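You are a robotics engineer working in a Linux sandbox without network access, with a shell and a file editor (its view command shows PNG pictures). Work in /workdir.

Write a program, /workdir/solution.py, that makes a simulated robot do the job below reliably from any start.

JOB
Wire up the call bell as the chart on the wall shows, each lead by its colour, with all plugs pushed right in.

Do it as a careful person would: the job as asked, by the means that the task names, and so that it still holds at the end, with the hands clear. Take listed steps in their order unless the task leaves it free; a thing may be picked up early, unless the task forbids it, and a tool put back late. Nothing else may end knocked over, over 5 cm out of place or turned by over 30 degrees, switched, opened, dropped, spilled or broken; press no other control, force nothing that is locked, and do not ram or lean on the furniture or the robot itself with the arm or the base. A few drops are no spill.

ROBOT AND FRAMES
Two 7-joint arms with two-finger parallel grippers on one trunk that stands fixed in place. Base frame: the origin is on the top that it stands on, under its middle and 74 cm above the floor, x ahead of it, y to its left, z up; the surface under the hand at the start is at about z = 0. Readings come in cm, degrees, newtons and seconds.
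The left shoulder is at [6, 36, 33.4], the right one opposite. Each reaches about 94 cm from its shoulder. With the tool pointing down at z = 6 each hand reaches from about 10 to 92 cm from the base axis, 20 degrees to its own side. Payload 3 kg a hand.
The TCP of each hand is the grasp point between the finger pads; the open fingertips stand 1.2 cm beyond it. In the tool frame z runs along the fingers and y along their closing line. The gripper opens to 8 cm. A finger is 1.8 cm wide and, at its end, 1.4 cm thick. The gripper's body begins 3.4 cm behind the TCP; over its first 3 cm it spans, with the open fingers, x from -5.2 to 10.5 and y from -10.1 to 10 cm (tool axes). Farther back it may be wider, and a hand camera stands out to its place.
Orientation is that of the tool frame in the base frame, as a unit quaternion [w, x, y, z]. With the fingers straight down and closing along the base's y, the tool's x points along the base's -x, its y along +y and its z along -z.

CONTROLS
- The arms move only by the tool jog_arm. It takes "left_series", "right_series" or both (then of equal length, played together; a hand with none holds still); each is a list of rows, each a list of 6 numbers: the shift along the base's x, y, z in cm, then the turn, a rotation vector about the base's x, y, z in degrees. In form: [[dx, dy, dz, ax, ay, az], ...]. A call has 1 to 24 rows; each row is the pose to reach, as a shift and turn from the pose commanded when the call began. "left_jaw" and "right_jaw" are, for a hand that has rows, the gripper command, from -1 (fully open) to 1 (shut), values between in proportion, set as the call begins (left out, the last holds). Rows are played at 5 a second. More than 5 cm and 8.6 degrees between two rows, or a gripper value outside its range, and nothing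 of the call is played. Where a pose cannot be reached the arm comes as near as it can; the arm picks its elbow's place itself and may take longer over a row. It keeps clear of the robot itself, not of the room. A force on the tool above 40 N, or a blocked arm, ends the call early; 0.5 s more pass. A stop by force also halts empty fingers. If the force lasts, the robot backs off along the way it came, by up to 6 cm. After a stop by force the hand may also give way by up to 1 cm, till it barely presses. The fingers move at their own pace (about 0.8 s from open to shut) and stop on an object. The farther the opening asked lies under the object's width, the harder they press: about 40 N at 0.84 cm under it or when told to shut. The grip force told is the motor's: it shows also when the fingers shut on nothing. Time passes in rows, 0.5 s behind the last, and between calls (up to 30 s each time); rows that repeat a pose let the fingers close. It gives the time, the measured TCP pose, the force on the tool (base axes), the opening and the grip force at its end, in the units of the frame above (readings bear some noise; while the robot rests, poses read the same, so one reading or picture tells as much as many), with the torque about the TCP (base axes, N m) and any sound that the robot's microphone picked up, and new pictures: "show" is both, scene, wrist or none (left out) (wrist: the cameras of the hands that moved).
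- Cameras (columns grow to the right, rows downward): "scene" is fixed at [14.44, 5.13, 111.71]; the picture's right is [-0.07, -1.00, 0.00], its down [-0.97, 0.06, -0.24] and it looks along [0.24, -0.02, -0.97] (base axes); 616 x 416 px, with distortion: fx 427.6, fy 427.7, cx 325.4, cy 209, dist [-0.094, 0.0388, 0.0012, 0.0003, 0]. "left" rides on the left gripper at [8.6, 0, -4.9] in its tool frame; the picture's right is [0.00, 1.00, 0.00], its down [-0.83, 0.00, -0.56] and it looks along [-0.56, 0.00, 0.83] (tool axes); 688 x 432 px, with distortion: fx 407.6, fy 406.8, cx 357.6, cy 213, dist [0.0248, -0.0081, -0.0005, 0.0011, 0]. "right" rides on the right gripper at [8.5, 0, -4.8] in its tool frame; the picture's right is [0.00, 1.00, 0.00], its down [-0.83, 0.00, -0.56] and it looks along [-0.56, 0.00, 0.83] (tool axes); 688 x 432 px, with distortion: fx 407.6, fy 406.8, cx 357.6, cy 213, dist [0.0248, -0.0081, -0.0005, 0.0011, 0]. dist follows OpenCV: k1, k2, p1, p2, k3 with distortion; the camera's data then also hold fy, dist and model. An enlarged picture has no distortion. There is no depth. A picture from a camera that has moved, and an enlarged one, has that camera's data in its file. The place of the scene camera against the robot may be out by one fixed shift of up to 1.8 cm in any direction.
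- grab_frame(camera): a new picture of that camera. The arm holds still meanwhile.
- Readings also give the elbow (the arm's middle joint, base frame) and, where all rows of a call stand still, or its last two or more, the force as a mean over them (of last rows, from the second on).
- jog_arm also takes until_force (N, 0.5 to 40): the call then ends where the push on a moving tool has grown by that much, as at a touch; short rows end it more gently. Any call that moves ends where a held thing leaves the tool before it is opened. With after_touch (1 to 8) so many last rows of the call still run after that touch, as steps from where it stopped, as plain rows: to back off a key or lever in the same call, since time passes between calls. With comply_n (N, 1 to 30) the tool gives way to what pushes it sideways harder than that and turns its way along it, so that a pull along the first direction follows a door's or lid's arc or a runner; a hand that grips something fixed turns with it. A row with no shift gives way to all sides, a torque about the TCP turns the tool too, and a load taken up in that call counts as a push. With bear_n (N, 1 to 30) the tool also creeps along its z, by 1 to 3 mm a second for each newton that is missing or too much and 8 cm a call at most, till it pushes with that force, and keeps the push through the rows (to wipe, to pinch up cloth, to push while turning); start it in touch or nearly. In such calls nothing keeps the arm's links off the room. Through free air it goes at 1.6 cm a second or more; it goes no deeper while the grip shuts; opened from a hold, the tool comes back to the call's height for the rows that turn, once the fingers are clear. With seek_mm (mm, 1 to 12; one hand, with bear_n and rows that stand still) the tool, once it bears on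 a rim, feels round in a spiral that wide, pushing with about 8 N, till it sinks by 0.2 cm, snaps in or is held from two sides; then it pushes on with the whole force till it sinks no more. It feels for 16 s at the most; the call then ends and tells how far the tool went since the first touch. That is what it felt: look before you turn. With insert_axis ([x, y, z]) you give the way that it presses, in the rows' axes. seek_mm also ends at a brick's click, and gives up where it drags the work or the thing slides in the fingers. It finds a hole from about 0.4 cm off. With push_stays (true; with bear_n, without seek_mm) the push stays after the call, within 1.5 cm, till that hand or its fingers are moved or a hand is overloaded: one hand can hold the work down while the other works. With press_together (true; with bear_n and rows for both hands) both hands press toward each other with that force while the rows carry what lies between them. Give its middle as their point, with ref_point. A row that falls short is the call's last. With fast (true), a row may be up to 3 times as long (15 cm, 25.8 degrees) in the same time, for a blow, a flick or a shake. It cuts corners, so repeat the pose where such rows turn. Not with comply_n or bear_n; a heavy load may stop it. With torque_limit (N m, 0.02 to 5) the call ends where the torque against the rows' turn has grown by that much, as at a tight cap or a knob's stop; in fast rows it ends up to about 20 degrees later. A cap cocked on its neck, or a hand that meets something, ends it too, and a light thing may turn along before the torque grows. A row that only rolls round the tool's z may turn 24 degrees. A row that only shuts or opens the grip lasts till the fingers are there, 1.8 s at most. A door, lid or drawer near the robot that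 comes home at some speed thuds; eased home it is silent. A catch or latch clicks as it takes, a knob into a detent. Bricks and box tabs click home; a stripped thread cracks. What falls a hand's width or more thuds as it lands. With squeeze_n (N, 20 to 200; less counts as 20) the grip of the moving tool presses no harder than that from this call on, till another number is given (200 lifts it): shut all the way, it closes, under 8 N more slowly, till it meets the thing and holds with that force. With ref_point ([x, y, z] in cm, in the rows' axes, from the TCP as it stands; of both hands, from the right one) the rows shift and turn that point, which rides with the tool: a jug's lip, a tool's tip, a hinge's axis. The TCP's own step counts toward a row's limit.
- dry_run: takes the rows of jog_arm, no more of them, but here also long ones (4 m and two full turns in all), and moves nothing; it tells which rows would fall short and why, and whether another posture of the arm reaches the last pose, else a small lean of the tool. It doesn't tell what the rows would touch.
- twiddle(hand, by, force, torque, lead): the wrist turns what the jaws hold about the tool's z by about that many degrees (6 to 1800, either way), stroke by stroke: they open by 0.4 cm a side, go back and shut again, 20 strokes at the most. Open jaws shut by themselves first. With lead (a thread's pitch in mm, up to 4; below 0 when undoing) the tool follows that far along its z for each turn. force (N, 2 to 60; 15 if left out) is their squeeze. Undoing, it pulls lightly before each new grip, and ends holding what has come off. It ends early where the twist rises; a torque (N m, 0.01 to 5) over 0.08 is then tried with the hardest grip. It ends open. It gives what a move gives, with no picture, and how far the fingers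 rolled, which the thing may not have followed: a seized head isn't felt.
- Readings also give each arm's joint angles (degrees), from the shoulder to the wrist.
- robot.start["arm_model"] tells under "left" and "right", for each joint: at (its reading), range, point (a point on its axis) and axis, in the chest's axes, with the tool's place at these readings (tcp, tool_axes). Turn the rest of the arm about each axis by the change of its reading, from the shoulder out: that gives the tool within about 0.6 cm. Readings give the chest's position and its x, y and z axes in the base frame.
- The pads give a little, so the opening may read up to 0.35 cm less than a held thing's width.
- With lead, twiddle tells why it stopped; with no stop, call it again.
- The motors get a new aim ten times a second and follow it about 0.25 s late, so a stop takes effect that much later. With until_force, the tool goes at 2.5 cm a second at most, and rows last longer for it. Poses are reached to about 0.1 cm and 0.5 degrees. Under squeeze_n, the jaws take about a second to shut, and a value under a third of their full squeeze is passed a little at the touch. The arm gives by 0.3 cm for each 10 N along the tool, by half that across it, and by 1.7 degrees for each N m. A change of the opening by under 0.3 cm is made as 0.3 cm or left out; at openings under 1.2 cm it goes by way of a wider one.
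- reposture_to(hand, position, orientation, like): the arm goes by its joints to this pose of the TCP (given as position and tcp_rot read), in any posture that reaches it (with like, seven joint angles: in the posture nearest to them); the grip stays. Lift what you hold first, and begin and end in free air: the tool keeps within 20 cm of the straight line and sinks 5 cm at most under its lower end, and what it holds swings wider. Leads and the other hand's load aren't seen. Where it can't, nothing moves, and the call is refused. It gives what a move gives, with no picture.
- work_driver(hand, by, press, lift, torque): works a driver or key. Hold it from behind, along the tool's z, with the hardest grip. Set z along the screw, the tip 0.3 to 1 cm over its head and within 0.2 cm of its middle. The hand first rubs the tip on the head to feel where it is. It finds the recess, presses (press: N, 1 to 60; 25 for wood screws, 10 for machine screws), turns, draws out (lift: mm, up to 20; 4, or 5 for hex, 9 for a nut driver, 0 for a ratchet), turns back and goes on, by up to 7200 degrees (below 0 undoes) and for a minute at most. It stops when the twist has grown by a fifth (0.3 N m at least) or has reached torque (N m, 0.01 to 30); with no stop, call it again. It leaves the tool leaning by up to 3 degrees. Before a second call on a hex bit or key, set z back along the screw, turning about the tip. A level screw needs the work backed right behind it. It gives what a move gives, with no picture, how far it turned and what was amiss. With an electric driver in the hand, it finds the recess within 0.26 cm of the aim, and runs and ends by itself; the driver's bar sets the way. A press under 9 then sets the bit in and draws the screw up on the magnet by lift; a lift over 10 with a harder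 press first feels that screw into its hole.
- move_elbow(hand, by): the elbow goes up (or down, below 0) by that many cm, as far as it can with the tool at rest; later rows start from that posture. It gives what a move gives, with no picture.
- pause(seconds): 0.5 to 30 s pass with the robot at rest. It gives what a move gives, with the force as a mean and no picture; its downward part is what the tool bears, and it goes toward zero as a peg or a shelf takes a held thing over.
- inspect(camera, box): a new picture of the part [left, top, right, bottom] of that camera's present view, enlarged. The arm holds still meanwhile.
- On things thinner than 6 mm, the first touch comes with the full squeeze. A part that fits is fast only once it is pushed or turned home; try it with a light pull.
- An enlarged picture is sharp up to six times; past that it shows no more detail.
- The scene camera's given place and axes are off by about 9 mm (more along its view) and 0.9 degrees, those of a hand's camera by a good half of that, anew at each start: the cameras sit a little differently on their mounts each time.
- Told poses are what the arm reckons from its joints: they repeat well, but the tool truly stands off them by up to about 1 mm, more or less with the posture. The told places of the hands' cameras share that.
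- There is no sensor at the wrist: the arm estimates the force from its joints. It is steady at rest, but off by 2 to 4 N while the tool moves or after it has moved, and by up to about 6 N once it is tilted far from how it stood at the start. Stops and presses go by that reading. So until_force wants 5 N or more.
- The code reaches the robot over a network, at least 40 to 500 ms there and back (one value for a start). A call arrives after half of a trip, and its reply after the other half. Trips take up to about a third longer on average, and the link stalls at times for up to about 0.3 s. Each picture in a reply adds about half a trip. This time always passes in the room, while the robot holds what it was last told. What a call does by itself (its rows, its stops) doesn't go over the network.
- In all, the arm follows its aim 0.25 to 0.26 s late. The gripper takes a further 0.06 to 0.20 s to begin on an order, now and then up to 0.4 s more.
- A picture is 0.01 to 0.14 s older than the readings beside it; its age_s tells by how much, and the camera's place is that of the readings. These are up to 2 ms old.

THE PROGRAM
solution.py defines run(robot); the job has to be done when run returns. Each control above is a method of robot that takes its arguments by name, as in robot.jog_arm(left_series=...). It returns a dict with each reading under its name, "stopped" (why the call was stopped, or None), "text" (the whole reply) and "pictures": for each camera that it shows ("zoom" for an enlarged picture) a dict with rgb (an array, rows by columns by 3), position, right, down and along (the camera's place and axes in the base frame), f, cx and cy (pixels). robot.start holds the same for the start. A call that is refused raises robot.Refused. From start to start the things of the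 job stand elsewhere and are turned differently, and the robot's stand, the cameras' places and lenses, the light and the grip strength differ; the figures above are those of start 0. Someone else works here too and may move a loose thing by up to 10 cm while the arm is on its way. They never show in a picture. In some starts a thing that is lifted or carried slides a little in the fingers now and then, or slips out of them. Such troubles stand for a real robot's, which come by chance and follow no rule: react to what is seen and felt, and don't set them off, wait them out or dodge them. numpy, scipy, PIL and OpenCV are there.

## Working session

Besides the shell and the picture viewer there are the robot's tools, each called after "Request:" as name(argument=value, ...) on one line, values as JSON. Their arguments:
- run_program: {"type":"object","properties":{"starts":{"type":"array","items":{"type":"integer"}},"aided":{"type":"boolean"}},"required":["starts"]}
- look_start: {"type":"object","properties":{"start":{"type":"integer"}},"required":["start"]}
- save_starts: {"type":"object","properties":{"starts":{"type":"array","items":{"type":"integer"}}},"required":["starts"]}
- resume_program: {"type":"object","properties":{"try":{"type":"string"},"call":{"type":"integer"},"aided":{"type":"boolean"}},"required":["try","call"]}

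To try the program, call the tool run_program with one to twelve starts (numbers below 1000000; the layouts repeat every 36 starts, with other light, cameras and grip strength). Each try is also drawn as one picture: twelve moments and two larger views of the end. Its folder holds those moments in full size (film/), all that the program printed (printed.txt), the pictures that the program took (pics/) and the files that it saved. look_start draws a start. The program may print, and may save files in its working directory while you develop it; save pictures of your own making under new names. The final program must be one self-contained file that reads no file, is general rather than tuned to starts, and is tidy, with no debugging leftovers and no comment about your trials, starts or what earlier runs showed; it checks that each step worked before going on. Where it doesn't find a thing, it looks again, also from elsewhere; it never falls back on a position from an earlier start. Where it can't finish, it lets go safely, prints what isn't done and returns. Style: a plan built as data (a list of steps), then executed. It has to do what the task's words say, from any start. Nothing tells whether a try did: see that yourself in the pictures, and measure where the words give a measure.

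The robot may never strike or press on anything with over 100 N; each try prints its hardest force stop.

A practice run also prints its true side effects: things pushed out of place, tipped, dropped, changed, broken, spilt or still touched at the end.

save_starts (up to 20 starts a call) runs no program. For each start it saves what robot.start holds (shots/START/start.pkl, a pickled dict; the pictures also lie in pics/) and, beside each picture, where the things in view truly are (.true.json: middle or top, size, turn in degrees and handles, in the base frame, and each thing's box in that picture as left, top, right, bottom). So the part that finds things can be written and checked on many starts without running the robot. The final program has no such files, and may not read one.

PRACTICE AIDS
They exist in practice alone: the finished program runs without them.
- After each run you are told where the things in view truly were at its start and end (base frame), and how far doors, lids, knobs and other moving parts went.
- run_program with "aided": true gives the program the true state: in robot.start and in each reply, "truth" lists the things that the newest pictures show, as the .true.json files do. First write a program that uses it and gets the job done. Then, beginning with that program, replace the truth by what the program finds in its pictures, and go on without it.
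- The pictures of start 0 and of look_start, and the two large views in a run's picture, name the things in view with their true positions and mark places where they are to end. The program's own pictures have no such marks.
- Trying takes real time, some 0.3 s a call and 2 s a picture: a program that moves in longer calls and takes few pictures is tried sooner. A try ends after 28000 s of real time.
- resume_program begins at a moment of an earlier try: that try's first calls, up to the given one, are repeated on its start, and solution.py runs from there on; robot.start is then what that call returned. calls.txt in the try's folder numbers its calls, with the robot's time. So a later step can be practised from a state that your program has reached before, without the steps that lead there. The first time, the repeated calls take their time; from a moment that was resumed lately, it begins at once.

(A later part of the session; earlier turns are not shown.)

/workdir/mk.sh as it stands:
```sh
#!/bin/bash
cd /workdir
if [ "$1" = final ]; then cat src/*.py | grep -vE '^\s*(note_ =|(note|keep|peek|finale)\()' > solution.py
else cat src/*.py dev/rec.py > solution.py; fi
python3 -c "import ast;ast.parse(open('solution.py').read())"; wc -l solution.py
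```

```bash
cd /workdir && cat src/70_skills.py
```

```text
# ---------------------------------------------------------------- the work

class Socket:
    """gap is how far a plug still stands out of it, or None if it is empty; firm is whether that was pushed to its stop."""

    def __init__(self, place):
        self.place, self.colour, self.gap, self.firm = place, None, None, False

    @property
    def filled(self):
        return self.gap is not None

    @property
    def done(self):
        return self.filled and self.firm and self.gap < HOME_GAP


class Job:
    """What is known of the call bell, and the steps that wire it."""

    def __init__(self, robot):
        self.rig, self.sockets, self.loose = Rig(robot), [], []
        self.hands = list(self.rig.hands.values())
        self.sightings, self.survey_shifts = [], cycle([0, 4, -4])
        self.lined_up, self.waiting, self.lead = [], [], None
        self.mishaps, self.moves, self.tight = Counter(), [], TIGHT

    @property
    def room(self):
        return self.rig.room

    def hands_for(self, y):
        """Both hands, first the one that works best at y: the one from across."""
        return sorted(self.hands, key=lambda hand: hand.sign * y)

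    def ends(self, colour):
        """The two sockets of a lead, the left one first."""
        return [socket for socket in self.sockets if socket.colour == colour]

    def seated(self, socket, gap=0.0):
        return Plug(socket.colour, socket.place - gap * self.room.inward, self.room.inward)

    def unfinished(self):
        """The colours of the leads that are not yet home at both ends."""
        return [colour for colour in COLOURS if sum(socket.done for socket in self.ends(colour)) < 2]

    def solid(self):
        """Points on the plugs that are in."""
        hoops = [self.seated(socket, socket.gap).hoop(along, BODY_RADIUS)
                 for socket in self.sockets if socket.filled for along in np.arange(-4.0, 0.1, 1.0)]
        return np.vstack([np.zeros((0, 3))] + hoops)

    # -------- looking

    def park(self):
        for hand in self.hands:
            hand.park()

    def survey(self):
        """Finds the sockets from many sides, which also tells how each camera sits on its hand."""
        aside = next(self.survey_shifts)
        self.park()
        for hand, (y, distance, yaw, tilt) in product(self.hands, SURVEY_VIEWS):
            target = self.room.world([0, aside - hand.sign * y, SOCKET_HEIGHT])
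            view = self.glance([hand], [camera_pose(target, distance, -hand.sign * yaw * share, tilt) for share in (1, 0.5, 0)])
            self.sightings += [(hand, view, pixel) for pixel in find_rings(view, self.room)]
        for _ in range(2):
            groups = socket_row(self.sightings)
            if len(groups) < 2 * len(COLOURS):
                raise Setback("too few sockets were found")
            places, misses = adjust(groups, self.hands)
        if np.median(np.abs(misses)) > 0.6:
            raise Setback("the pictures of the sockets do not agree")
        self.sockets = [Socket(place) for place in places]
        middle = (places[0] + places[-1]) / 2
        self.rig.room = Room(np.r_[middle[:2], places[:, 2].mean() - SOCKET_HEIGHT], heading(places[0] - places[-1]) - 90, 0.0)

    def read_chart(self):
        """Gives the sockets their colours, by matching the words on the chart with the words over the sockets."""
        views = {view.remount(hand.mount) for hand, view, _ in self.sightings}
        labels = [socket_words(views, self.room, socket.place) for socket in self.sockets]
        for y, z, distance in CHART_VIEWS:
            poses = [camera_pose(self.room.world([WALL_BEHIND, y, z]), distance, self.room.yaw, tilt) for tilt in (36, 28, 20)]
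            wiring = match_chart(chart_rows(self.glance(self.hands[::-1], poses), self.room), labels)
            if wiring:
                for number, colour in wiring.items():
                    self.sockets[number].colour = colour
                return
        self.survey()
        raise Setback("the chart does not match the words over the sockets")

    def glance(self, hands, poses):
        """A picture from the first of poses that one of hands can take."""
        for hand, pose in product(hands, poses):
            q = hand.best_posture(pose)[1]
            if q is not None:
                hand.other.park()
                if hand.route(q):
                    hand.swing(pose, q)
                    return hand.look()
        raise Setback(f"neither arm can look from {np.round(poses[0].p)}")

    def note_plugs(self, board):
        """Updates the loose plugs with what a map shows; those that are covered or out of its view are kept."""
        seated = [board.drop(self.seated(socket, socket.gap).middle) for socket in self.sockets if socket.filled]
        found = [plug for plug in board.plugs() if all(np.linalg.norm(plug.middle - image) > 1.5 for image in seated)]
        self.loose = found + [plug for plug in self.loose if not board.lacks(plug)
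                              and all(np.linalg.norm(plug.middle - other.middle) > 1.2 for other in found)]

    def scan_board(self, colour=None):
        """Looks for loose plugs: over the board, or from more and more sides till those of a colour are found."""
        for y, distance, yaw, tilt in SCAN_VIEWS if colour else SCAN_VIEWS[:2]:
            target = self.room.world([-15, y, 0])
            poses = [camera_pose(target, distance, share * yaw, tilt) for share in (1, 0.5, 0)]
            self.note_plugs(BoardMap(self.glance(self.hands_for(y), poses), self.room))
            if colour and len(self.pairs(colour)) == sum(not socket.filled for socket in self.ends(colour)):
                return

    def pairs(self, colour):
        """The lead's empty sockets, each with a loose plug, in the order that disturbs the second plug least."""
        def disturbance(pairs):
            (socket, first), (other, second) = pairs
            flank = np.sign(second.middle[1] - first.middle[1])
            aside = flank * (second.middle[1] - socket.place[1])
            return 3 * max(0.0, 7 - aside) + max(0.0, aside - 14) + CROSSING * (flank * (other.place[1] - socket.place[1]) < 0)

        sockets = [socket for socket in self.ends(colour) if not socket.filled]
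        plugs = [plug for plug in self.loose if plug.colour == colour][:len(sockets)]
        if len(plugs) < 2:
            return [(min(sockets, key=lambda socket: abs(socket.place[1] - plug.middle[1])), plug) for plug in plugs]
        return min((list(zip(*order)) for order in product(permutations(sockets), permutations(plugs))), key=disturbance)

    def next_plugs(self, colour):
        """The pair that comes next, and the other one if its plug lies close by."""
        pairs = self.pairs(colour)
        return [pair for pair in pairs if np.linalg.norm(pair[1].middle - pairs[0][1].middle) < 13]

    def study(self, colour):
        """Looks at a lead's loose plugs from above, then from both sides. Returns their spots, the next one first."""
        for _ in range(3):
            if len(self.pairs(colour)) < sum(not socket.filled for socket in self.ends(colour)):
                self.scan_board(colour)
            expected = self.next_plugs(colour)
            if not expected:
                raise Setback(f"no loose {colour} plug was found")
            middle = np.mean([plug.middle for _, plug in expected], axis=0)
            hands = self.hands_for(middle[1] + expected[0][0].place[1])
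            poses = [camera_pose(middle - 2 * self.room.inward, distance, 0, tilt)
                     for distance, tilt in product((27, 33), (-8, -16, 0))]
            boards = [BoardMap(self.glance(hands, poses), self.room)]
            self.note_plugs(boards[0])
            pairs = self.next_plugs(colour)
            if len(pairs) >= len(expected) and all(np.linalg.norm(plug.middle - middle) < 8 for _, plug in pairs):
                break
        else:
            raise Setback(f"the {colour} plugs were not found again")
        behind = middle - np.clip(self.room.local(middle)[0] + 24, 0, 11) * self.room.inward
        poses = [camera_pose(behind, distance, 0, tilt) for tilt, distance in product((-26, -18, -10), (30, 36))]
        boards.append(BoardMap(self.glance(hands, poses), self.room))
        for side in (1, -1):
            poses = [camera_pose(middle - 1.5 * self.room.inward, distance, side * yaw, tilt)
                     for (yaw, tilt), distance in product(SIDE_VIEWS, (27, 33))]
            boards.append(BoardMap(self.glance(hands, poses), self.room))
        scene = Scene(boards, middle, list(self.loose), self.solid())
        return [self.spot(scene, plug) for _, plug in pairs]

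    def spot(self, scene, rough):
        """Measures a loose plug in all the maps of a scene."""
        plug, fit = fit_plug(rough, scene.boards, scene.plugs)
        if fit < 0.6 and any(board.lacks(rough) for board in scene.boards):
            self.loose.remove(rough)
            raise Setback(f"a {rough.colour} plug was moved")
        sockets, plugs = zip(*self.pairs(rough.colour))
        socket = sockets[plugs.index(rough)]
        other = next(end for end in self.ends(rough.colour) if end is not socket)
        anchor = other if other.filled or rough is not plugs[0] else None
        partner = next((loose for loose in plugs if loose is not rough), None if other.filled else rough)
        return Spot(scene, plug if fit >= 0.6 else rough, socket, anchor, partner)

    def neighbours(self, spot):
        """The spots of other leads' loose plugs that lie right beside a spot's."""
        for colour in set(self.unfinished()) - {spot.plug.colour}:
            for _, plug in self.pairs(colour):
                if plug in spot.scene.plugs and np.linalg.norm(plug.middle - spot.plug.middle) < 4:
                    yield self.spot(spot.scene, plug)

    def check(self, *sockets):
        """Measures from straight above how far the plugs stand out of some sockets, or of all that the chart names."""
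        sockets = sockets or [socket for socket in self.sockets if socket.colour]
        while sockets:
            group = [socket for socket in sockets if sockets[0].place[1] - socket.place[1] < 19]
            sockets = sockets[len(group):]
            middle = np.mean([socket.place for socket in group], axis=0)
            Rs = [attitude(self.room.yaw + 180, tilt) for tilt in (-14, -22, -6)]
            poses = [Pose(middle - 0.8 * self.room.inward + height * UP - R @ CAMERA_PLACE, R)
                     for height, R in product((22, 26), Rs)]
            board = BoardMap(self.glance(self.hands_for(middle[1]), poses), self.room, middle[2])
            for socket in group:
                fits = [fit_plug(self.seated(socket, gap), [board]) for gap in np.arange(0, PIN_LENGTH[socket.colour], 0.9)]
                plug, fit = max(fits, key=lambda entry: entry[1])
                along, across, _ = self.seated(socket).local(plug.shoulder)
                square = abs(across) < 0.6 and plug.axis @ self.room.inward > 0.975
                inside = square and fit > (0.55 if socket.firm else 0.7) and -along < 0.8 * plug.pin
                socket.gap, socket.firm = max(0.0, -along) if inside else None, socket.firm and inside
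                note("   CHECK", socket.colour, round(socket.place[1]), round(fit, 2), round(-along, 2), round(across, 2), round(heading(plug.axis)), socket.gap is not None)

    # -------- choosing

    def lead_order(self):
        """The waiting leads, in the order in which they get least in each other's way."""
        pairs = {colour: self.pairs(colour) for colour in self.waiting}
        plugs = {colour: [tethered(plug, pairs[colour][0][0].place) if second else plug
                          for second, (_, plug) in enumerate(pairs[colour])] for colour in pairs}
        lying = {colour: sprawl([plug for _, plug in pairs[colour]]) for colour in pairs}
        hanging = {colour: arch(*[socket.place for socket in self.ends(colour)], self.room) for colour in pairs}

        def hindrance(points, colour, margin):
            return sum(min(1.0, crowding(points, push_pose(plug), margin=margin) / 6) for plug in plugs[colour])

        def dragging(early, late):
            """Of two leads that cross, the one farther back mostly lies on top, and would be dragged along."""
            if not len(lying[early]) or not len(lying[late]) or cdist(lying[early], lying[late]).min() > 0.8:
                return 0.0
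            return 4.0 * ramp(lying[early][:, 0].mean() - lying[late][:, 0].mean(), -1.0, 2.0)

        cost = {(early, late): hindrance(lying[late], early, 0.7) + hindrance(hanging[early], late, 1.0)
                + 0.3 * hindrance(hanging[early], late, 3.0) + dragging(early, late)
                for early, late in permutations(pairs, 2)}
        return min(permutations(pairs), key=lambda order: sum(cost[pair] for pair in combinations(order, 2)))

    def reach(self, grip, then, hands, finish=()):
        """A hand and a posture above grip from which it can take hold and jog on through then and finish, or None."""
        path, solid = [backed(grip).shifted(6 * UP), backed(grip), grip] + then, self.solid()
        if not all(hand_is_clear(a.towards(b, share), self.room, solid) for a, b in zip(path, path[1:]) for share in (0.5, 1)):
            return None
        path += finish
        path += [backed(path[-1]), raised(backed(path[-1]), LIFTS[-1])]
        options = [(*hand.best_posture(path[0], path[1:], low=True), hand) for hand in hands]
        options = [(min(comfort, 12) - 3 * hands.index(hand), hand, q) for comfort, q, hand in options if q is not None]
        return max(options, key=lambda option: option[0])[1:] if options else None

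    def carry_route(self, grip, way_out, socket, roll):
        """The poses from a grip on the board to just before the socket, and the pose with the plug home."""
        home = push_pose(self.seated(socket), roll)
        front = home.shifted(-(PIN_LENGTH[socket.colour] + 0.6) * self.room.inward)
        over, clear = front.shifted(3.5 * UP), grip.shifted(0.4 * UP + way_out)
        return [grip.shifted(0.4 * UP), clear, raised(clear, over.p[2]), over, front], home

    def reach_socket(self, grip, way_out, socket):
        """A hand, its posture and its roll about the pin for taking a plug straight to its socket, or None."""
        hands = self.hands_for(socket.place[1])
        for rolled, group in ((0, hands), (1, hands[:1]), (1, hands[1:])):
            roll = 8.0 * rolled * group[0].sign
            route, home = self.carry_route(grip, way_out, socket, roll)
            choice = self.reach(grip, route[:3], group, route[3:] + [home])
            if choice:
                return (*choice, roll)
        return None

    def good_places(self, spot, doubt):
        """The open places from which an arm could plug the plug in, even if it lands doubt cm short; the best first."""
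        verdicts = []
        for cost, place in spot.open_places()[:150]:
            good = next((good for near, good in verdicts if np.linalg.norm(near - place.middle) < 2.2), None)
            if good is None:
                later = spot.when_taken(place)
                later = later.headed(heading(later.axis) * (1 + 0.15 * doubt), -doubt * self.room.inward)
                good = self.reach_socket(push_pose(later), np.zeros(3), spot.socket) is not None
                verdicts.append((place.middle, good))
            if good:
                yield cost, place

    def choose_move(self, spot, tolerance, doubt):
        """A hand, its posture, a grip and a route that move a plug to where it can be taken, or None."""
        vain = [held for lay, held in self.moves if np.linalg.norm(lay - spot.plug.middle) < 2.5]
        grips = [grip._replace(crowding=grip.crowding + VAIN * sum(np.linalg.norm(held - grip.pose.p) < 2 for held in vain))
                 for grip in spot.moving_grips()]
        grips = [grip for grip in grips if grip.crowding < tolerance]
        hands = self.hands_for(spot.plug.middle[1] + spot.socket.place[1])
        best, least, failed = None, np.inf, Counter()
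        places = self.good_places(spot, doubt) if grips else ()
        for cost, moves in chain([(0.0, spot.tugs(grips))], ((cost, spot.moves(grips, place)) for cost, place in places)):
            if cost > least:
                break
            for effort, grip, place in sorted(moves, key=lambda move: move[0]):
                if cost + effort < least and failed[id(grip)] < 3:
                    route = spot.move_route(grip, place)
                    total = cost + effort + spot.snagging(route)
                    choice = total < least and self.reach(grip.pose, route, hands)
                    failed[id(grip)] += choice is None
                    if choice:
                        best, least = (*choice, grip, route), total
                        note_ = (place, cost)
        note("   moving", *(("lever", best[2].lever, "skew", best[2].skew, "crowd", round(best[2].crowding, 1), "awk", round(best[2].awkward, 1), "snag", round(spot.snagging(best[3]), 1), np.round(spot.plug.shoulder, 1), "->", np.round(note_[0].shoulder, 1), round(heading(note_[0].axis)), "trouble", round(spot.trouble(note_[0], 0.1), 1), "TUG" * int(note_[1] == 0), spot.plug.colour, "cost", round(least, 1)) if best else ("NONE", len(grips))))
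        return best

    # -------- handling

    def take(self, hand, q, grip, spot=None):
        """Comes down and takes hold, after a last look from close by at the spot's plug. Returns the pose of the hold."""
        pose = grip.pose
        hand.swing(backed(pose).shifted(6 * UP), q, grip.opening)
        hand.move(backed(pose), until_force=GUARD)
        if spot:
            close = BoardMap(hand.look(), self.room)
            plug = fit_plug(spot.plug, [spot.scene.boards[0], close], spot.scene.plugs)[0]
            fit = Outline(close, plug, spot.scene.plugs).overlap(plug)
            if fit > 0.55 and np.linalg.norm(plug.middle - spot.plug.middle) < 0.6:
                pose = spot.plug.carries(pose, plug)
            elif close.lacks(spot.plug):
                raise Setback(f"the {plug.colour} plug was moved")
        hand.jog(pose.shifted(-2.5 * pose.R[:, 2]), pose, step=0.5, until_force=GUARD)
        if hand.pose.gap(pose)[0] > 0.35:
            raise Setback("something lies under the fingers")
        hand.set_jaws(0.0)
        if not hand.holds(grip.least):
            raise Setback("the fingers did not get their hold")
        return pose

    def let_go(self, hand):
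        """Opens the fingers and takes the hand up, shaking off a cable that has caught on them."""
        if hand.reading("opening") < PLUG_OPENING - 0.2:
            hand.set_jaws(PLUG_OPENING + 0.1)
        hand.aim = hand.pose
        if hand.pose.p[2] < 7 and hand.can_jog(backed(hand.pose)):
            hand.jog(backed(hand.pose), until_force=GUARD + 2)
        low = hand.pose
        if self.lift(hand):
            return
        for opening, twist, ahead in SHAKES:
            note("   HOOKED", opening, twist, ahead)
            slack = Pose(low.p + ahead * self.room.inward, turn("z", twist) @ low.R)
            way = [raised(hand.pose, low.p[2]), slack]
            if hand.can_jog(*way) and hand_is_clear(slack, self.room, self.solid()):
                hand.jog(way[0], until_force=2 * GUARD)
                if not hand.jog(slack, opening=opening, until_force=GUARD + 2)["stopped"] and self.lift(hand):
                    return
        raise Setback(f"the {hand.side} hand is caught in a cable")

    def lift(self, hand):
        """Takes the hand straight up in stages, as far as the arm has room. Tells whether nothing held it back."""
        free = hand.reading("force")
        for above in (raised(hand.aim, height) for height in LIFTS if height > hand.aim.p[2] + 1):
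            if hand.can_jog(above):
                stopped = hand.jog(above, until_force=GUARD + 2)["stopped"]
                if stopped or np.linalg.norm(hand.reading("force") - free) > GUARD + 2:
                    return False
        return True

    def free_hands(self):
        """Lets go of whatever is held, and lifts the hands off the work."""
        for hand in self.hands:
            if hand.pose.p[2] < 16 or hand.holds(THIN):
                self.let_go(hand)

    def enter(self, hand, front, home, socket):
        """Brings the held plug's pin into the socket. If it meets the rim, it is aimed anew and then feels for the hole."""
        pin, inward = PIN_LENGTH[socket.colour], self.room.inward

        def entered():
            return (home.p - hand.pose.p) @ inward < 0.75 * pin + 0.1

        hand.jog(home, step=0.3, until_force=GUARD)
        if not entered():
            hand.move(front)
            aimed = front.shifted(-pin_rise(hand.look(), self.seated(socket, (home.p - front.p) @ inward)) * UP)
            note("   AIM", np.round(front.p - aimed.p, 2))
            hand.move(aimed)
            hand.jog(aimed.shifted((0.6 + pin / 3) * inward), step=0.3, until_force=GUARD)
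            if entered():
                hand.jog(raised(hand.aim, home.p[2]), home, step=0.3, until_force=GUARD)
        if not entered():
            hand.jog(bear_n=14, seek_mm=5, insert_axis=inward.tolist())
        if not entered():
            raise Setback("the pin did not find its socket")

    def push_home(self, hand, home):
        """Pushes the held plug on, yielding to the sides, till it snaps, then up to its stop. Returns the hardest push."""
        hardest = 0.0
        for beyond in (0.7, 1.5):
            if not self.rig.snapped:
                goal = hand.pose.shifted(((home.p - hand.pose.p) @ self.room.inward + beyond) * self.room.inward)
                stopped = hand.jog(goal, step=0.2, until_force=FULL_PUSH, comply_n=3)["stopped"]
                hardest = max(hardest, FULL_PUSH if stopped else -hand.reading("force") @ self.room.inward)
                hand.relax()
        if self.rig.snapped:
            hand.jog(hand.aim.shifted(1.0 * self.room.inward), step=0.12, until_force=LAST_PUSH)
            hand.relax()
        return hardest

    def plug_in(self, spot, grip, hand, q, roll):
        held, socket = self.take(hand, q, grip, spot), spot.socket
        route, home = self.carry_route(held, spot.way_out(), socket, roll)
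        try:
            hand.move(*route, until_force=GUARD + 2)
            peek(hand)
            if not hand.holds(1.0):
                raise Setback(f"the {socket.colour} plug slipped out")
            self.rig.snapped = False
            self.enter(hand, route[-1], home, socket)
            self.push_home(hand, home)
        except Setback:
            self.put_back(hand, route)
            self.let_go(hand)
            self.check(socket)
            raise
        socket.gap, socket.firm = 0.0, self.rig.snapped
        if not socket.firm:
            self.put_back(hand, route)
        self.let_go(hand)
        if not socket.firm:
            self.check(socket)
        if not socket.filled:
            raise Setback(f"the {socket.colour} plug did not stay in")
        self.loose.remove(min(self.loose, key=lambda plug: np.linalg.norm(plug.middle - spot.plug.middle)))

    def put_back(self, hand, route):
        """Draws a plug that is still held off the boxes, unless it is fast in its socket, and lays it down where it was."""
        if hand.holds(THIN):
            hand.aim = hand.pose
            out = hand.pose.shifted(min(0.0, (route[-1].p - hand.pose.p) @ self.room.inward) * self.room.inward)
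            way = [out, raised(out, route[2].p[2]), route[2], route[1]] if out.p[2] > 4 else []
            if way and hand.can_jog(*way) and not hand.jog(out, step=0.3, until_force=GUARD)["stopped"]:
                hand.jog(*way[1:], until_force=2 * GUARD)

    def press_in(self, socket):
        """Takes a plug that stands out of its socket by its boot, and pushes it home from behind."""
        grip = Grip(push_pose(self.seated(socket, socket.gap), hold=BOOT_HOLD), least=THIN)
        home = push_pose(self.seated(socket), hold=BOOT_HOLD)
        choice = self.reach(grip.pose, [], self.hands_for(socket.place[1]), [home])
        if choice is None:
            raise Setback(f"neither arm reaches the {socket.colour} plug in its socket")
        try:
            self.take(*choice, grip)
            self.rig.snapped = False
            socket.firm = self.push_home(choice[0], home) > FULL_PUSH - 6 or self.rig.snapped
        finally:
            self.let_go(choice[0])
            self.check(socket)
        if not socket.done:
            raise Setback(f"the {socket.colour} plug is not home")

    def make_room(self, spot):
        """Moves a plug to where it can be taken. Tells whether there was a way to."""
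        choice = self.choose_move(spot, FREE, 1.5) or self.choose_move(spot, self.tight, 0.0)
        if choice:
            hand, q, grip, route = choice
            self.moves.append((spot.plug.middle, grip.pose.p))
            self.take(hand, q, grip, None if grip.lever else spot)
            if hand.jog(*route, until_force=GUARD + 2)["stopped"]:
                hand.jog(hand.pose.towards(route[0], 0.4), until_force=2 * GUARD)
            moved = hand.pose.p - grip.pose.p
            self.loose = [plug.headed(heading(plug.axis), moved * [1, 1, 0])
                          if np.linalg.norm(plug.middle - spot.plug.middle) < 1 else plug for plug in self.loose]
            self.let_go(hand)
        return choice is not None

    def plug_next(self, colour):
        """Puts a lead's next plug into its socket, after moving it or its partner into the open where need be."""
        for moves in range(MOVES):
            if self.rig.state["time"] > PATIENCE:
                raise Blocked("it is taking too long")
            spot, *others = self.study(colour)
            grip = spot.push_grip()
            choice = self.reach_socket(grip.pose, spot.way_out(), spot.socket)
            note("   plug", colour, np.round(spot.plug.shoulder, 1), round(heading(spot.plug.axis)), "to", round(spot.socket.place[1]), "push", round(grip.crowding, 1), choice and (choice[0].side, choice[2]), "out", np.round(spot.way_out(), 1), "cable", len(spot.cable), [(np.round(o.plug.shoulder, 1), round(heading(o.when_taken(o.plug).axis)), round(o.trouble(o.plug, 0.1), 1)) for o in others])
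            keep(self, [spot] + others)
            if choice is None or grip.crowding > (FREE if moves < 2 else TIGHT) or self.mishaps[colour] > 1:
                self.mishaps[colour] = min(self.mishaps[colour], 1)
                if moves % 2 and any(map(self.make_room, self.neighbours(spot))) or self.make_room(spot):
                    continue
            if moves < 3 and any(other.trouble(other.plug, 0.1) > TIGHT and self.make_room(other) for other in others):
                continue
            if choice is None or grip.crowding > self.tight:
                break
            self.mishaps[colour] += 1
            self.plug_in(spot, grip, *choice)
            self.mishaps[colour] = 0
            return
        raise Blocked(f"a {colour} plug lies where it cannot be taken")

    def begin_round(self, tight):
        """Lines up the leads that are not yet home; tight is the most crowded grip that will be tried."""
        self.lined_up = [colour for colour in self.unfinished() if self.ends(colour)]
        self.waiting, self.tight = list(self.lined_up), tight

    def choose_lead(self):
        """Looks how the waiting leads lie by now, and picks the one to wire next, if any is left."""
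        self.lead = None
        if self.waiting:
            self.scan_board()
            self.lead = self.lead_order()[0]
            note("   ORDER", self.lead_order())
            self.waiting.remove(self.lead)

    def wire(self):
        """Gets both plugs of the chosen lead home."""
        while self.lead in self.unfinished():
            standing = [socket for socket in self.ends(self.lead) if socket.filled and not socket.done]
            if standing:
                self.press_in(standing[0])
            else:
                self.plug_next(self.lead)


# ---------------------------------------------------------------- the plan

Step = namedtuple("Step", "words action arguments wanted", defaults=((), lambda job: True))


def build_plan():
    """Learn the sockets and the chart; wire the leads one by one, in further rounds if some are left over; withdraw."""
    plan = [Step("find the sockets", Job.survey),
            Step("read the chart", Job.read_chart, wanted=lambda job: job.sockets)]
    for tight in ROUNDS:
        plan += [Step("line up the leads", Job.begin_round, (tight,))]
        plan += [Step("choose the next lead", Job.choose_lead),
                 Step("wire the {job.lead} lead", Job.wire, wanted=lambda job: job.lead)] * len(COLOURS)
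        plan += [Step("check all plugs", Job.check, wanted=lambda job: job.lined_up)]
    return plan + [Step("let go", Job.free_hands), Step("take the hands clear", Job.park)]


def attempt(job, step):
    """Tries a step till it works, letting go after each failure."""
    for _ in range(TRIES):
        note("=====", step.words.format(job=job)) if step.action not in (Job.choose_lead, Job.begin_round) else None
        try:
            return step.action(job, *step.arguments)
        except Exception as trouble:
            note("SETBACK", repr(trouble), "" if isinstance(trouble, Setback) else traceback.format_exc())
            print(f"could not {step.words.format(job=job)}: {trouble}")
            with suppress(Setback):
                job.free_hands()
            if isinstance(trouble, Blocked):
                break


def run(robot):
    job = Job(robot)
    for step in build_plan():
        if step.wanted(job):
            attempt(job, step)
    finale(job)
    for colour in job.unfinished():
        print(f"not done: the {colour} lead is not pushed home at both ends")
```

```bash
cd /workdir && ./mk.sh && cp -r src tmp/src_027 && cat tmp/ov.sh
```

```text
1752 solution.py
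#!/bin/bash
for r in "$@"; do echo "## $r"; awk '/^#[0-9]/{n=$1} /^=====|SETBACK|^   plug|moving|ORDER|HOOKED|leant|CHECK/{print n, $0}' $r/log.txt | sed 's/array//g; s/np.float64//g; s/  */ /g; s/out \[-\?0\. -\?0\. -\?0\.\] //' | cut -c1-170; done
```

Request:
run_program(starts=[217,222,223,224,225,228,229,230,236,237,240,241])

```text
start 217: the program ran to its end; ended at 1743 s after 653 calls; force stops 0; side effects: none; picture: runs/027_start217/film.png
truly, at the start (base frame, cm): black lead middle [34.1, 23.7, 0.9]; black plug middle [45.9, 26.1, 1.3], turned -95.0 degrees; black plug middle [45.3, 19.3, 1.3], turned -95.0 degrees; green lead middle [31.2, 9.0, 0.9]; green plug middle [42.9, 14.8, 1.3], turned -79.0 degrees; green plug middle [44.2, 8.1, 1.3], turned -79.0 degrees; red lead middle [21.9, -4.4, 0.8]; red plug middle [33.3, 2.3, 1.3], turned -74.0 degrees; red plug middle [34.8, -4.4, 1.3], turned -75.0 degrees; yellow lead middle [31.8, -5.8, 0.9]; yellow plug middle [43.2, 0.4, 1.3], turned -77.0 degrees; yellow plug middle [44.8, -6.2, 1.3], turned -77.0 degrees; blue lead middle [31.2, -23.6, 0.9]; blue plug middle [43.9, -20.6, 1.3], turned -92.0 degrees; blue plug middle [43.7, -27.4, 1.3], turned -92.0 degrees
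truly, at the end (base frame, cm): black lead middle [38.6, 22.1, 3.1]; black plug middle [49.0, 30.5, 5.1], turned -90.0 degrees; black plug middle [49.0, 19.5, 5.1], turned -90.0 degrees; green lead middle [37.9, -0.9, 2.6]; green plug middle [50.0, 5.0, 5.1], turned -90.0 degrees; green plug middle [50.0, -7.5, 5.1], turned -90.0 degrees; red lead middle [39.6, 1.2, 2.9]; red plug middle [50.0, 14.0, 5.1], turned -90.0 degrees; red plug middle [50.0, -12.0, 5.1], turned -90.0 degrees; yellow lead middle [40.1, -11.2, 3.1]; yellow plug middle [50.0, 0.5, 5.1], turned -90.0 degrees; yellow plug middle [50.0, -25.5, 5.1], turned -90.0 degrees; blue lead middle [40.8, -6.4, 3.7]; blue plug middle [50.0, 9.5, 5.1], turned -90.0 degrees; blue plug middle [50.0, -21.0, 5.1], turned -90.0 degrees
done 10 calls 653 cpu 518

start 222: the program ran to its end; ended at 2261 s after 765 calls; force stops 0; side effects: none; picture: runs/027_start222/film.png
truly, at the start (base frame, cm): black lead middle [21.0, 15.7, 0.7]; black plug middle [31.5, 23.5, 1.3], turned -65.0 degrees; black plug middle [31.6, 16.8, 1.3], turned -60.0 degrees; green lead middle [31.7, 10.0, 0.9]; green plug middle [44.1, 14.1, 1.3], turned -85.0 degrees; green plug middle [44.5, 7.3, 1.3], turned -87.0 degrees; red lead middle [20.9, -4.7, 0.7]; red plug middle [32.2, 1.7, 1.3], turned -76.0 degrees; red plug middle [33.9, -4.8, 1.3], turned -76.0 degrees; yellow lead middle [30.6, -10.5, 1.0]; yellow plug middle [43.3, -7.3, 1.3], turned -95.0 degrees; yellow plug middle [42.7, -14.1, 1.3], turned -95.0 degrees; blue lead middle [18.8, -16.2, 0.7]; blue plug middle [31.1, -12.0, 1.3], turned -86.0 degrees; blue plug middle [31.6, -18.7, 1.3], turned -86.0 degrees
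truly, at the end (base frame, cm): black lead middle [37.7, 25.2, 2.9]; black plug middle [49.0, 30.5, 5.1], turned -90.0 degrees; black plug middle [49.0, 19.5, 5.1], turned -90.0 degrees; green lead middle [39.3, -1.3, 2.8]; green plug middle [50.0, -7.5, 5.1], turned -90.0 degrees; green plug middle [50.0, 5.0, 5.1], turned -90.0 degrees; red lead middle [39.8, 1.1, 2.8]; red plug middle [50.0, 14.0, 5.1], turned -90.0 degrees; red plug middle [50.0, -12.0, 5.1], turned -90.0 degrees; yellow lead middle [39.6, -12.6, 3.0]; yellow plug middle [50.0, 0.5, 5.1], turned -90.0 degrees; yellow plug middle [50.0, -25.5, 5.1], turned -89.0 degrees; blue lead middle [40.7, -5.7, 3.5]; blue plug middle [50.0, 9.5, 5.1], turned -90.0 degrees; blue plug middle [50.0, -21.0, 5.1], turned -90.0 degrees
done 10 calls 765 cpu 906

start 223: the program ran to its end; ended at 1485 s after 536 calls; force stops 0; side effects: none; picture: runs/027_start223/film.png
truly, at the start (base frame, cm): black lead middle [30.8, 21.6, 0.9]; black plug middle [42.4, 25.0, 1.3], turned -90.0 degrees; black plug middle [42.4, 18.2, 1.3], turned -90.0 degrees; green lead middle [31.2, 10.0, 0.9]; green plug middle [43.8, 13.4, 1.3], turned -90.0 degrees; green plug middle [43.8, 6.6, 1.3], turned -90.0 degrees; red lead middle [28.6, 0.8, 0.9]; red plug middle [42.1, 2.3, 1.3], turned -94.0 degrees; red plug middle [40.1, -3.9, 1.3], turned -97.0 degrees; yellow lead middle [26.5, -8.4, 0.9]; yellow plug middle [39.5, -8.5, 1.3], turned -105.0 degrees; yellow plug middle [37.7, -15.1, 1.3], turned -106.0 degrees; blue lead middle [31.1, -23.7, 0.9]; blue plug middle [43.9, -21.1, 1.3], turned -94.0 degrees; blue plug middle [43.5, -27.9, 1.3], turned -94.0 degrees
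truly, at the end (base frame, cm): black lead middle [37.7, 25.2, 2.9]; black plug middle [49.0, 30.5, 5.1], turned -90.0 degrees; black plug middle [49.0, 19.5, 5.1], turned -90.0 degrees; green lead middle [37.9, -0.4, 2.8]; green plug middle [50.0, 5.0, 5.1], turned -90.0 degrees; green plug middle [50.0, -7.5, 5.1], turned -90.0 degrees; red lead middle [39.5, 0.7, 3.1]; red plug middle [50.0, 14.0, 5.1], turned -90.0 degrees; red plug middle [50.0, -12.0, 5.1], turned -90.0 degrees; yellow lead middle [40.0, -12.0, 3.8]; yellow plug middle [50.0, 0.5, 5.1], turned -90.0 degrees; yellow plug middle [50.0, -25.5, 5.1], turned -90.0 degrees; blue lead middle [40.9, -6.5, 3.9]; blue plug middle [50.0, 9.5, 5.1], turned -90.0 degrees; blue plug middle [50.0, -21.0, 5.1], turned -90.0 degrees
done 10 calls 536 cpu 392

start 224: the program ran to its end; ended at 1426 s after 539 calls; force stops 0; side effects: none; picture: runs/027_start224/film.png
truly, at the start (base frame, cm): black lead middle [26.4, 25.8, 0.9]; black plug middle [38.0, 29.0, 1.3], turned -91.0 degrees; black plug middle [37.9, 22.2, 1.3], turned -91.0 degrees; green lead middle [28.0, 12.1, 0.9]; green plug middle [40.9, 14.3, 1.3], turned -95.0 degrees; green plug middle [40.2, 7.5, 1.3], turned -95.0 degrees; red lead middle [27.0, 0.6, 0.9]; red plug middle [39.9, 2.3, 1.3], turned -98.0 degrees; red plug middle [39.0, -4.4, 1.3], turned -98.0 degrees; yellow lead middle [28.5, -12.6, 0.9]; yellow plug middle [40.7, -8.1, 1.3], turned -85.0 degrees; yellow plug middle [41.3, -14.9, 1.3], turned -85.0 degrees; blue lead middle [24.3, -24.0, 0.8]; blue plug middle [36.8, -20.6, 1.3], turned -89.0 degrees; blue plug middle [36.9, -27.3, 1.3], turned -89.0 degrees
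truly, at the end (base frame, cm): black lead middle [37.7, 25.2, 2.9]; black plug middle [49.0, 30.5, 5.1], turned -90.0 degrees; black plug middle [48.9, 19.5, 5.1], turned -90.0 degrees; green lead middle [37.8, -0.7, 2.8]; green plug middle [50.0, 5.0, 5.1], turned -90.0 degrees; green plug middle [50.0, -7.5, 5.1], turned -90.0 degrees; red lead middle [39.6, 0.5, 3.1]; red plug middle [50.0, 14.0, 5.1], turned -90.0 degrees; red plug middle [50.0, -12.0, 5.1], turned -90.0 degrees; yellow lead middle [39.6, -13.0, 3.1]; yellow plug middle [50.0, 0.5, 5.1], turned -90.0 degrees; yellow plug middle [50.0, -25.5, 5.1], turned -90.0 degrees; blue lead middle [41.6, -5.7, 4.5]; blue plug middle [50.0, -21.0, 5.1], turned -90.0 degrees; blue plug middle [50.0, 9.5, 5.1], turned -90.0 degrees
done 10 calls 539 cpu 331

start 225: the program ran to its end; ended at 1224 s after 456 calls; force stops 0; side effects: none; picture: runs/027_start225/film.png
truly, at the start (base frame, cm): black lead middle [31.6, 27.1, 0.9]; black plug middle [43.5, 28.9, 1.3], turned -98.0 degrees; black plug middle [42.6, 22.1, 1.3], turned -98.0 degrees; green lead middle [27.7, 18.1, 0.9]; green plug middle [40.4, 15.2, 1.3], turned -118.0 degrees; green plug middle [37.2, 9.2, 1.3], turned -118.0 degrees; red lead middle [25.4, 1.8, 0.8]; red plug middle [38.4, 2.9, 1.3], turned -100.0 degrees; red plug middle [37.2, -3.7, 1.3], turned -100.0 degrees; yellow lead middle [24.2, -11.4, 0.8]; yellow plug middle [37.9, -8.8, 1.3], turned -86.0 degrees; yellow plug middle [35.6, -15.5, 1.3], turned -93.0 degrees; blue lead middle [30.7, -21.3, 0.9]; blue plug middle [43.6, -19.3, 1.3], turned -97.0 degrees; blue plug middle [42.8, -26.0, 1.3], turned -97.0 degrees
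truly, at the end (base frame, cm): black lead middle [37.7, 25.1, 2.9]; black plug middle [49.0, 30.5, 5.1], turned -90.0 degrees; black plug middle [49.0, 19.5, 5.1], turned -90.0 degrees; green lead middle [37.7, -1.4, 2.9]; green plug middle [50.0, 5.0, 5.1], turned -90.0 degrees; green plug middle [49.9, -7.5, 5.1], turned -90.0 degrees; red lead middle [39.7, 1.0, 2.7]; red plug middle [50.0, 14.0, 5.1], turned -90.0 degrees; red plug middle [50.0, -12.0, 5.1], turned -90.0 degrees; yellow lead middle [39.6, -12.4, 3.0]; yellow plug middle [50.0, 0.5, 5.1], turned -90.0 degrees; yellow plug middle [50.0, -25.5, 5.1], turned -90.0 degrees; blue lead middle [40.8, -5.8, 3.3]; blue plug middle [50.0, 9.5, 5.1], turned -90.0 degrees; blue plug middle [50.0, -21.0, 5.1], turned -90.0 degrees
done 10 calls 456 cpu 236

start 228: the program ran to its end; ended at 2006 s after 651 calls; force stops 0; side effects: none; picture: runs/027_start228/film.png
truly, at the start (base frame, cm): black lead middle [24.3, 27.1, 1.0]; black plug middle [35.8, 24.2, 1.3], turned -120.0 degrees; black plug middle [32.6, 18.3, 1.3], turned -124.0 degrees; green lead middle [32.1, 20.1, 0.9]; green plug middle [44.6, 16.5, 1.3], turned -121.0 degrees; green plug middle [41.1, 10.7, 1.3], turned -121.0 degrees; red lead middle [26.7, -2.1, 0.9]; red plug middle [39.2, 3.3, 1.3], turned -77.0 degrees; red plug middle [38.8, -3.0, 1.3], turned -79.0 degrees; yellow lead middle [29.7, -11.6, 0.9]; yellow plug middle [42.6, -9.3, 1.3], turned -90.0 degrees; yellow plug middle [41.8, -16.1, 1.3], turned -97.0 degrees; blue lead middle [26.6, -26.0, 0.9]; blue plug middle [38.4, -20.3, 1.3], turned -79.0 degrees; blue plug middle [39.6, -26.9, 1.3], turned -79.0 degrees
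truly, at the end (base frame, cm): black lead middle [37.8, 24.2, 2.9]; black plug middle [49.0, 30.5, 5.1], turned -90.0 degrees; black plug middle [49.0, 19.5, 5.1], turned -90.0 degrees; green lead middle [39.2, -1.5, 3.0]; green plug middle [50.0, -7.5, 5.1], turned -90.0 degrees; green plug middle [50.0, 5.0, 5.1], turned -90.0 degrees; red lead middle [39.6, 1.1, 2.8]; red plug middle [50.0, 14.0, 5.1], turned -90.0 degrees; red plug middle [50.0, -12.0, 5.1], turned -90.0 degrees; yellow lead middle [39.7, -12.4, 2.7]; yellow plug middle [50.0, 0.5, 5.1], turned -90.0 degrees; yellow plug middle [50.0, -25.5, 5.1], turned -90.0 degrees; blue lead middle [41.6, -5.7, 3.8]; blue plug middle [50.0, -21.0, 5.1], turned -90.0 degrees; blue plug middle [50.0, 9.5, 5.1], turned -89.0 degrees
done 10 calls 651 cpu 694

start 229: the program ran to its end; ended at 1285 s after 492 calls; force stops 0; side effects: none; picture: runs/027_start229/film.png
truly, at the start (base frame, cm): black lead middle [29.4, 27.5, 0.9]; black plug middle [40.9, 23.9, 1.3], turned -124.0 degrees; black plug middle [37.1, 18.2, 1.3], turned -124.0 degrees; green lead middle [31.3, 11.1, 0.9]; green plug middle [44.1, 13.7, 1.3], turned -94.0 degrees; green plug middle [43.7, 6.9, 1.3], turned -94.0 degrees; red lead middle [25.5, -6.5, 0.8]; red plug middle [35.2, 2.3, 1.3], turned -62.0 degrees; red plug middle [38.1, -3.9, 1.3], turned -65.0 degrees; yellow lead middle [24.3, -14.8, 1.0]; yellow plug middle [35.9, -9.9, 1.3], turned -79.0 degrees; yellow plug middle [37.6, -15.6, 1.3], turned -84.0 degrees; blue lead middle [27.6, -25.5, 0.9]; blue plug middle [39.5, -20.2, 1.3], turned -81.0 degrees; blue plug middle [40.6, -26.9, 1.3], turned -81.0 degrees
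truly, at the end (base frame, cm): black lead middle [37.7, 25.1, 2.9]; black plug middle [49.0, 30.5, 5.1], turned -90.0 degrees; black plug middle [49.0, 19.5, 5.1], turned -90.0 degrees; green lead middle [37.9, -1.4, 2.5]; green plug middle [50.0, 5.0, 5.1], turned -90.0 degrees; green plug middle [50.0, -7.5, 5.1], turned -90.0 degrees; red lead middle [39.6, 1.0, 2.9]; red plug middle [50.0, 14.0, 5.1], turned -90.0 degrees; red plug middle [50.0, -12.0, 5.1], turned -90.0 degrees; yellow lead middle [39.5, -12.2, 3.5]; yellow plug middle [50.0, 0.5, 5.1], turned -90.0 degrees; yellow plug middle [50.0, -25.5, 5.1], turned -90.0 degrees; blue lead middle [41.9, -5.8, 3.9]; blue plug middle [50.0, -21.0, 5.1], turned -90.0 degrees; blue plug middle [50.0, 9.5, 5.1], turned -90.0 degrees
done 10 calls 492 cpu 307

start 230: the program ran to its end; ended at 1813 s after 656 calls; force stops 0; side effects: none; picture: runs/027_start230/film.png
truly, at the start (base frame, cm): black lead middle [19.2, 19.3, 0.7]; black plug middle [29.5, 25.5, 1.3], turned -75.0 degrees; black plug middle [31.2, 19.1, 1.3], turned -75.0 degrees; green lead middle [29.6, 8.9, 0.9]; green plug middle [41.8, 13.5, 1.3], turned -85.0 degrees; green plug middle [42.5, 6.7, 1.3], turned -85.0 degrees; red lead middle [29.0, -2.6, 0.9]; red plug middle [41.1, 2.2, 1.3], turned -84.0 degrees; red plug middle [42.0, -4.5, 1.3], turned -84.0 degrees; yellow lead middle [20.6, -8.0, 0.8]; yellow plug middle [33.4, -11.1, 1.3], turned -110.0 degrees; yellow plug middle [30.5, -15.7, 1.3], turned -118.0 degrees; blue lead middle [32.3, -17.9, 0.9]; blue plug middle [44.4, -11.7, 1.3], turned -99.0 degrees; blue plug middle [43.2, -18.4, 1.3], turned -100.0 degrees
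truly, at the end (base frame, cm): black lead middle [38.4, 22.2, 3.1]; black plug middle [49.0, 30.5, 5.1], turned -90.0 degrees; black plug middle [49.0, 19.5, 5.1], turned -89.0 degrees; green lead middle [37.8, -1.5, 2.7]; green plug middle [50.0, 5.0, 5.1], turned -90.0 degrees; green plug middle [50.0, -7.5, 5.1], turned -90.0 degrees; red lead middle [39.6, 1.0, 2.9]; red plug middle [50.0, 14.0, 5.1], turned -90.0 degrees; red plug middle [50.0, -12.0, 5.1], turned -90.0 degrees; yellow lead middle [39.5, -12.4, 3.3]; yellow plug middle [50.0, 0.5, 5.1], turned -90.0 degrees; yellow plug middle [50.0, -25.5, 5.1], turned -90.0 degrees; blue lead middle [41.0, -6.2, 3.7]; blue plug middle [49.8, 9.5, 5.1], turned -90.0 degrees; blue plug middle [50.0, -21.0, 5.1], turned -90.0 degrees
could not wire the yellow lead: something lies under the fingers
could not wire the yellow lead: something lies under the fingers
could not wire the yellow lead: a yellow plug lies where it cannot be taken
done 10 calls 656 cpu 1138

start 236: the program ran to its end; ended at 1271 s after 480 calls; force stops 0; side effects: none; picture: runs/027_start236/film.png
truly, at the start (base frame, cm): black lead middle [26.6, 23.7, 0.9]; black plug middle [38.6, 25.4, 1.3], turned -98.0 degrees; black plug middle [37.6, 18.7, 1.3], turned -98.0 degrees; green lead middle [20.8, 14.0, 0.7]; green plug middle [33.7, 12.6, 1.3], turned -111.0 degrees; green plug middle [31.3, 6.3, 1.3], turned -111.0 degrees; red lead middle [30.2, -5.5, 0.9]; red plug middle [40.3, 2.8, 1.3], turned -66.0 degrees; red plug middle [43.1, -3.4, 1.3], turned -66.0 degrees; yellow lead middle [21.9, -11.1, 0.8]; yellow plug middle [34.9, -9.6, 1.3], turned -96.0 degrees; yellow plug middle [33.9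, -16.1, 1.3], turned -98.0 degrees; blue lead middle [32.6, -21.5, 0.9]; blue plug middle [45.3, -18.5, 1.3], turned -92.0 degrees; blue plug middle [45.1, -25.3, 1.3], turned -92.0 degrees
truly, at the end (base frame, cm): black lead middle [37.7, 25.2, 2.9]; black plug middle [49.0, 30.5, 5.1], turned -90.0 degrees; black plug middle [49.0, 19.5, 5.1], turned -90.0 degrees; green lead middle [37.8, -1.4, 2.7]; green plug middle [50.0, 5.0, 5.1], turned -90.0 degrees; green plug middle [50.0, -7.5, 5.1], turned -90.0 degrees; red lead middle [39.6, 1.0, 2.8]; red plug middle [50.0, 14.0, 5.1], turned -90.0 degrees; red plug middle [50.0, -12.0, 5.1], turned -90.0 degrees; yellow lead middle [39.4, -12.5, 3.5]; yellow plug middle [50.0, 0.5, 5.1], turned -90.0 degrees; yellow plug middle [50.0, -25.5, 5.1], turned -90.0 degrees; blue lead middle [40.7, -5.8, 3.8]; blue plug middle [50.0, 9.5, 5.1], turned -90.0 degrees; blue plug middle [50.0, -21.0, 5.1], turned -90.0 degrees
could not wire the yellow lead: the left arm has no room for its next move
done 10 calls 480 cpu 474

start 237: the program ran to its end; ended at 2597 s after 828 calls; force stops 0; side effects: none; picture: runs/027_start237/film.png
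truly, at the start (base frame, cm): black lead middle [21.6, 14.4, 0.8]; black plug middle [33.0, 17.3, 1.3], turned -94.0 degrees; black plug middle [33.4, 10.7, 1.3], turned -95.0 degrees; green lead middle [26.3, 13.1, 0.9]; green plug middle [40.5, 12.9, 1.3], turned -104.0 degrees; green plug middle [36.1, 6.4, 1.3], turned -100.0 degrees; red lead middle [31.9, -2.0, 0.9]; red plug middle [44.7, 1.4, 1.3], turned -90.0 degrees; red plug middle [44.3, -5.4, 1.3], turned -90.0 degrees; yellow lead middle [21.0, -9.1, 0.8]; yellow plug middle [31.9, -1.9, 1.3], turned -68.0 degrees; yellow plug middle [33.9, -8.3, 1.3], turned -73.0 degrees; blue lead middle [25.1, -19.5, 0.8]; blue plug middle [38.0, -17.9, 1.3], turned -98.0 degrees; blue plug middle [37.1, -24.6, 1.3], turned -98.0 degrees
truly, at the end (base frame, cm): black lead middle [37.7, 25.2, 2.9]; black plug middle [49.0, 30.5, 5.1], turned -90.0 degrees; black plug middle [49.0, 19.5, 5.1], turned -90.0 degrees; green lead middle [37.8, -1.3, 2.8]; green plug middle [50.0, 5.0, 5.1], turned -90.0 degrees; green plug middle [50.0, -7.5, 5.1], turned -90.0 degrees; red lead middle [39.6, 1.0, 2.8]; red plug middle [50.0, 14.0, 5.1], turned -90.0 degrees; red plug middle [50.0, -12.0, 5.1], turned -90.0 degrees; yellow lead middle [39.6, -12.4, 2.9]; yellow plug middle [50.0, 0.5, 5.1], turned -90.0 degrees; yellow plug middle [50.0, -25.5, 5.1], turned -90.0 degrees; blue lead middle [40.7, -5.7, 3.8]; blue plug middle [50.0, 9.5, 5.1], turned -90.0 degrees; blue plug middle [50.0, -21.0, 5.1], turned -90.0 degrees
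done 10 calls 828 cpu 1274

start 240: the program ran to its end; ended at 1678 s after 558 calls; force stops 0; side effects: none; picture: runs/027_start240/film.png
truly, at the start (base frame, cm): black lead middle [25.9, 26.6, 0.8]; black plug middle [37.8, 25.1, 1.3], turned -113.0 degrees; black plug middle [35.1, 18.8, 1.3], turned -113.0 degrees; green lead middle [31.7, 14.8, 0.9]; green plug middle [44.9, 16.2, 1.3], turned -103.0 degrees; green plug middle [43.4, 9.6, 1.3], turned -103.0 degrees; red lead middle [21.0, 0.3, 0.7]; red plug middle [33.7, 3.1, 1.3], turned -93.0 degrees; red plug middle [33.4, -3.6, 1.3], turned -93.0 degrees; yellow lead middle [27.7, -16.2, 0.9]; yellow plug middle [38.5, -8.9, 1.3], turned -71.0 degrees; yellow plug middle [40.7, -15.4, 1.3], turned -71.0 degrees; blue lead middle [19.8, -22.2, 0.8]; blue plug middle [32.7, -20.3, 1.3], turned -96.0 degrees; blue plug middle [32.0, -27.0, 1.3], turned -97.0 degrees
truly, at the end (base frame, cm): black lead middle [37.7, 25.2, 2.9]; black plug middle [49.0, 30.5, 5.1], turned -90.0 degrees; black plug middle [49.0, 19.5, 5.1], turned -90.0 degrees; green lead middle [37.8, -2.1, 3.0]; green plug middle [50.0, 5.0, 5.1], turned -90.0 degrees; green plug middle [50.0, -7.5, 5.1], turned -90.0 degrees; red lead middle [39.6, 0.9, 2.9]; red plug middle [50.0, 14.0, 5.1], turned -90.0 degrees; red plug middle [50.0, -12.0, 5.1], turned -90.0 degrees; yellow lead middle [39.6, -12.4, 2.8]; yellow plug middle [50.0, 0.5, 5.1], turned -90.0 degrees; yellow plug middle [50.0, -25.5, 5.1], turned -90.0 degrees; blue lead middle [42.0, -5.6, 3.5]; blue plug middle [50.0, -21.0, 5.1], turned -90.0 degrees; blue plug middle [50.0, 9.5, 5.1], turned -90.0 degrees
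done 10 calls 558 cpu 446

start 241: the program ran to its end; ended at 1286 s after 485 calls; force stops 0; side effects: none; picture: runs/027_start241/film.png
truly, at the start (base frame, cm): black lead middle [22.6, 22.7, 0.8]; black plug middle [32.4, 29.8, 1.3], turned -67.0 degrees; black plug middle [34.6, 23.4, 1.4], turned -74.0 degrees; green lead middle [31.6, 18.5, 0.9]; green plug middle [43.8, 22.9, 1.3], turned -85.0 degrees; green plug middle [44.6, 16.2, 1.3], turned -87.0 degrees; red lead middle [22.3, 4.7, 0.7]; red plug middle [35.0, 7.6, 1.3], turned -92.0 degrees; red plug middle [34.7, 0.9, 1.3], turned -92.0 degrees; yellow lead middle [20.6, -6.9, 0.7]; yellow plug middle [33.0, -3.0, 1.3], turned -87.0 degrees; yellow plug middle [33.3, -9.7, 1.3], turned -87.0 degrees; blue lead middle [24.2, -20.6, 0.8]; blue plug middle [36.2, -15.3, 1.3], turned -81.0 degrees; blue plug middle [37.2, -22.0, 1.3], turned -81.0 degrees
truly, at the end (base frame, cm): black lead middle [37.7, 30.3, 2.8]; black plug middle [48.9, 35.5, 5.0], turned -90.0 degrees; black plug middle [49.0, 24.5, 5.1], turned -90.0 degrees; green lead middle [39.2, 3.7, 2.9]; green plug middle [50.0, -2.5, 5.1], turned -90.0 degrees; green plug middle [50.0, 10.0, 5.1], turned -90.0 degrees; red lead middle [39.7, 6.2, 2.7]; red plug middle [50.0, 19.0, 5.1], turned -90.0 degrees; red plug middle [50.0, -7.0, 5.1], turned -90.0 degrees; yellow lead middle [39.6, -7.5, 3.0]; yellow plug middle [50.0, 5.5, 5.1], turned -90.0 degrees; yellow plug middle [50.0, -20.5, 5.1], turned -90.0 degrees; blue lead middle [41.8, -0.7, 3.6]; blue plug middle [50.0, -16.0, 5.1], turned -90.0 degrees; blue plug middle [50.0, 14.5, 5.1], turned -90.0 degrees
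could not wire the black lead: the fingers did not get their hold
done 10 calls 485 cpu 276
```

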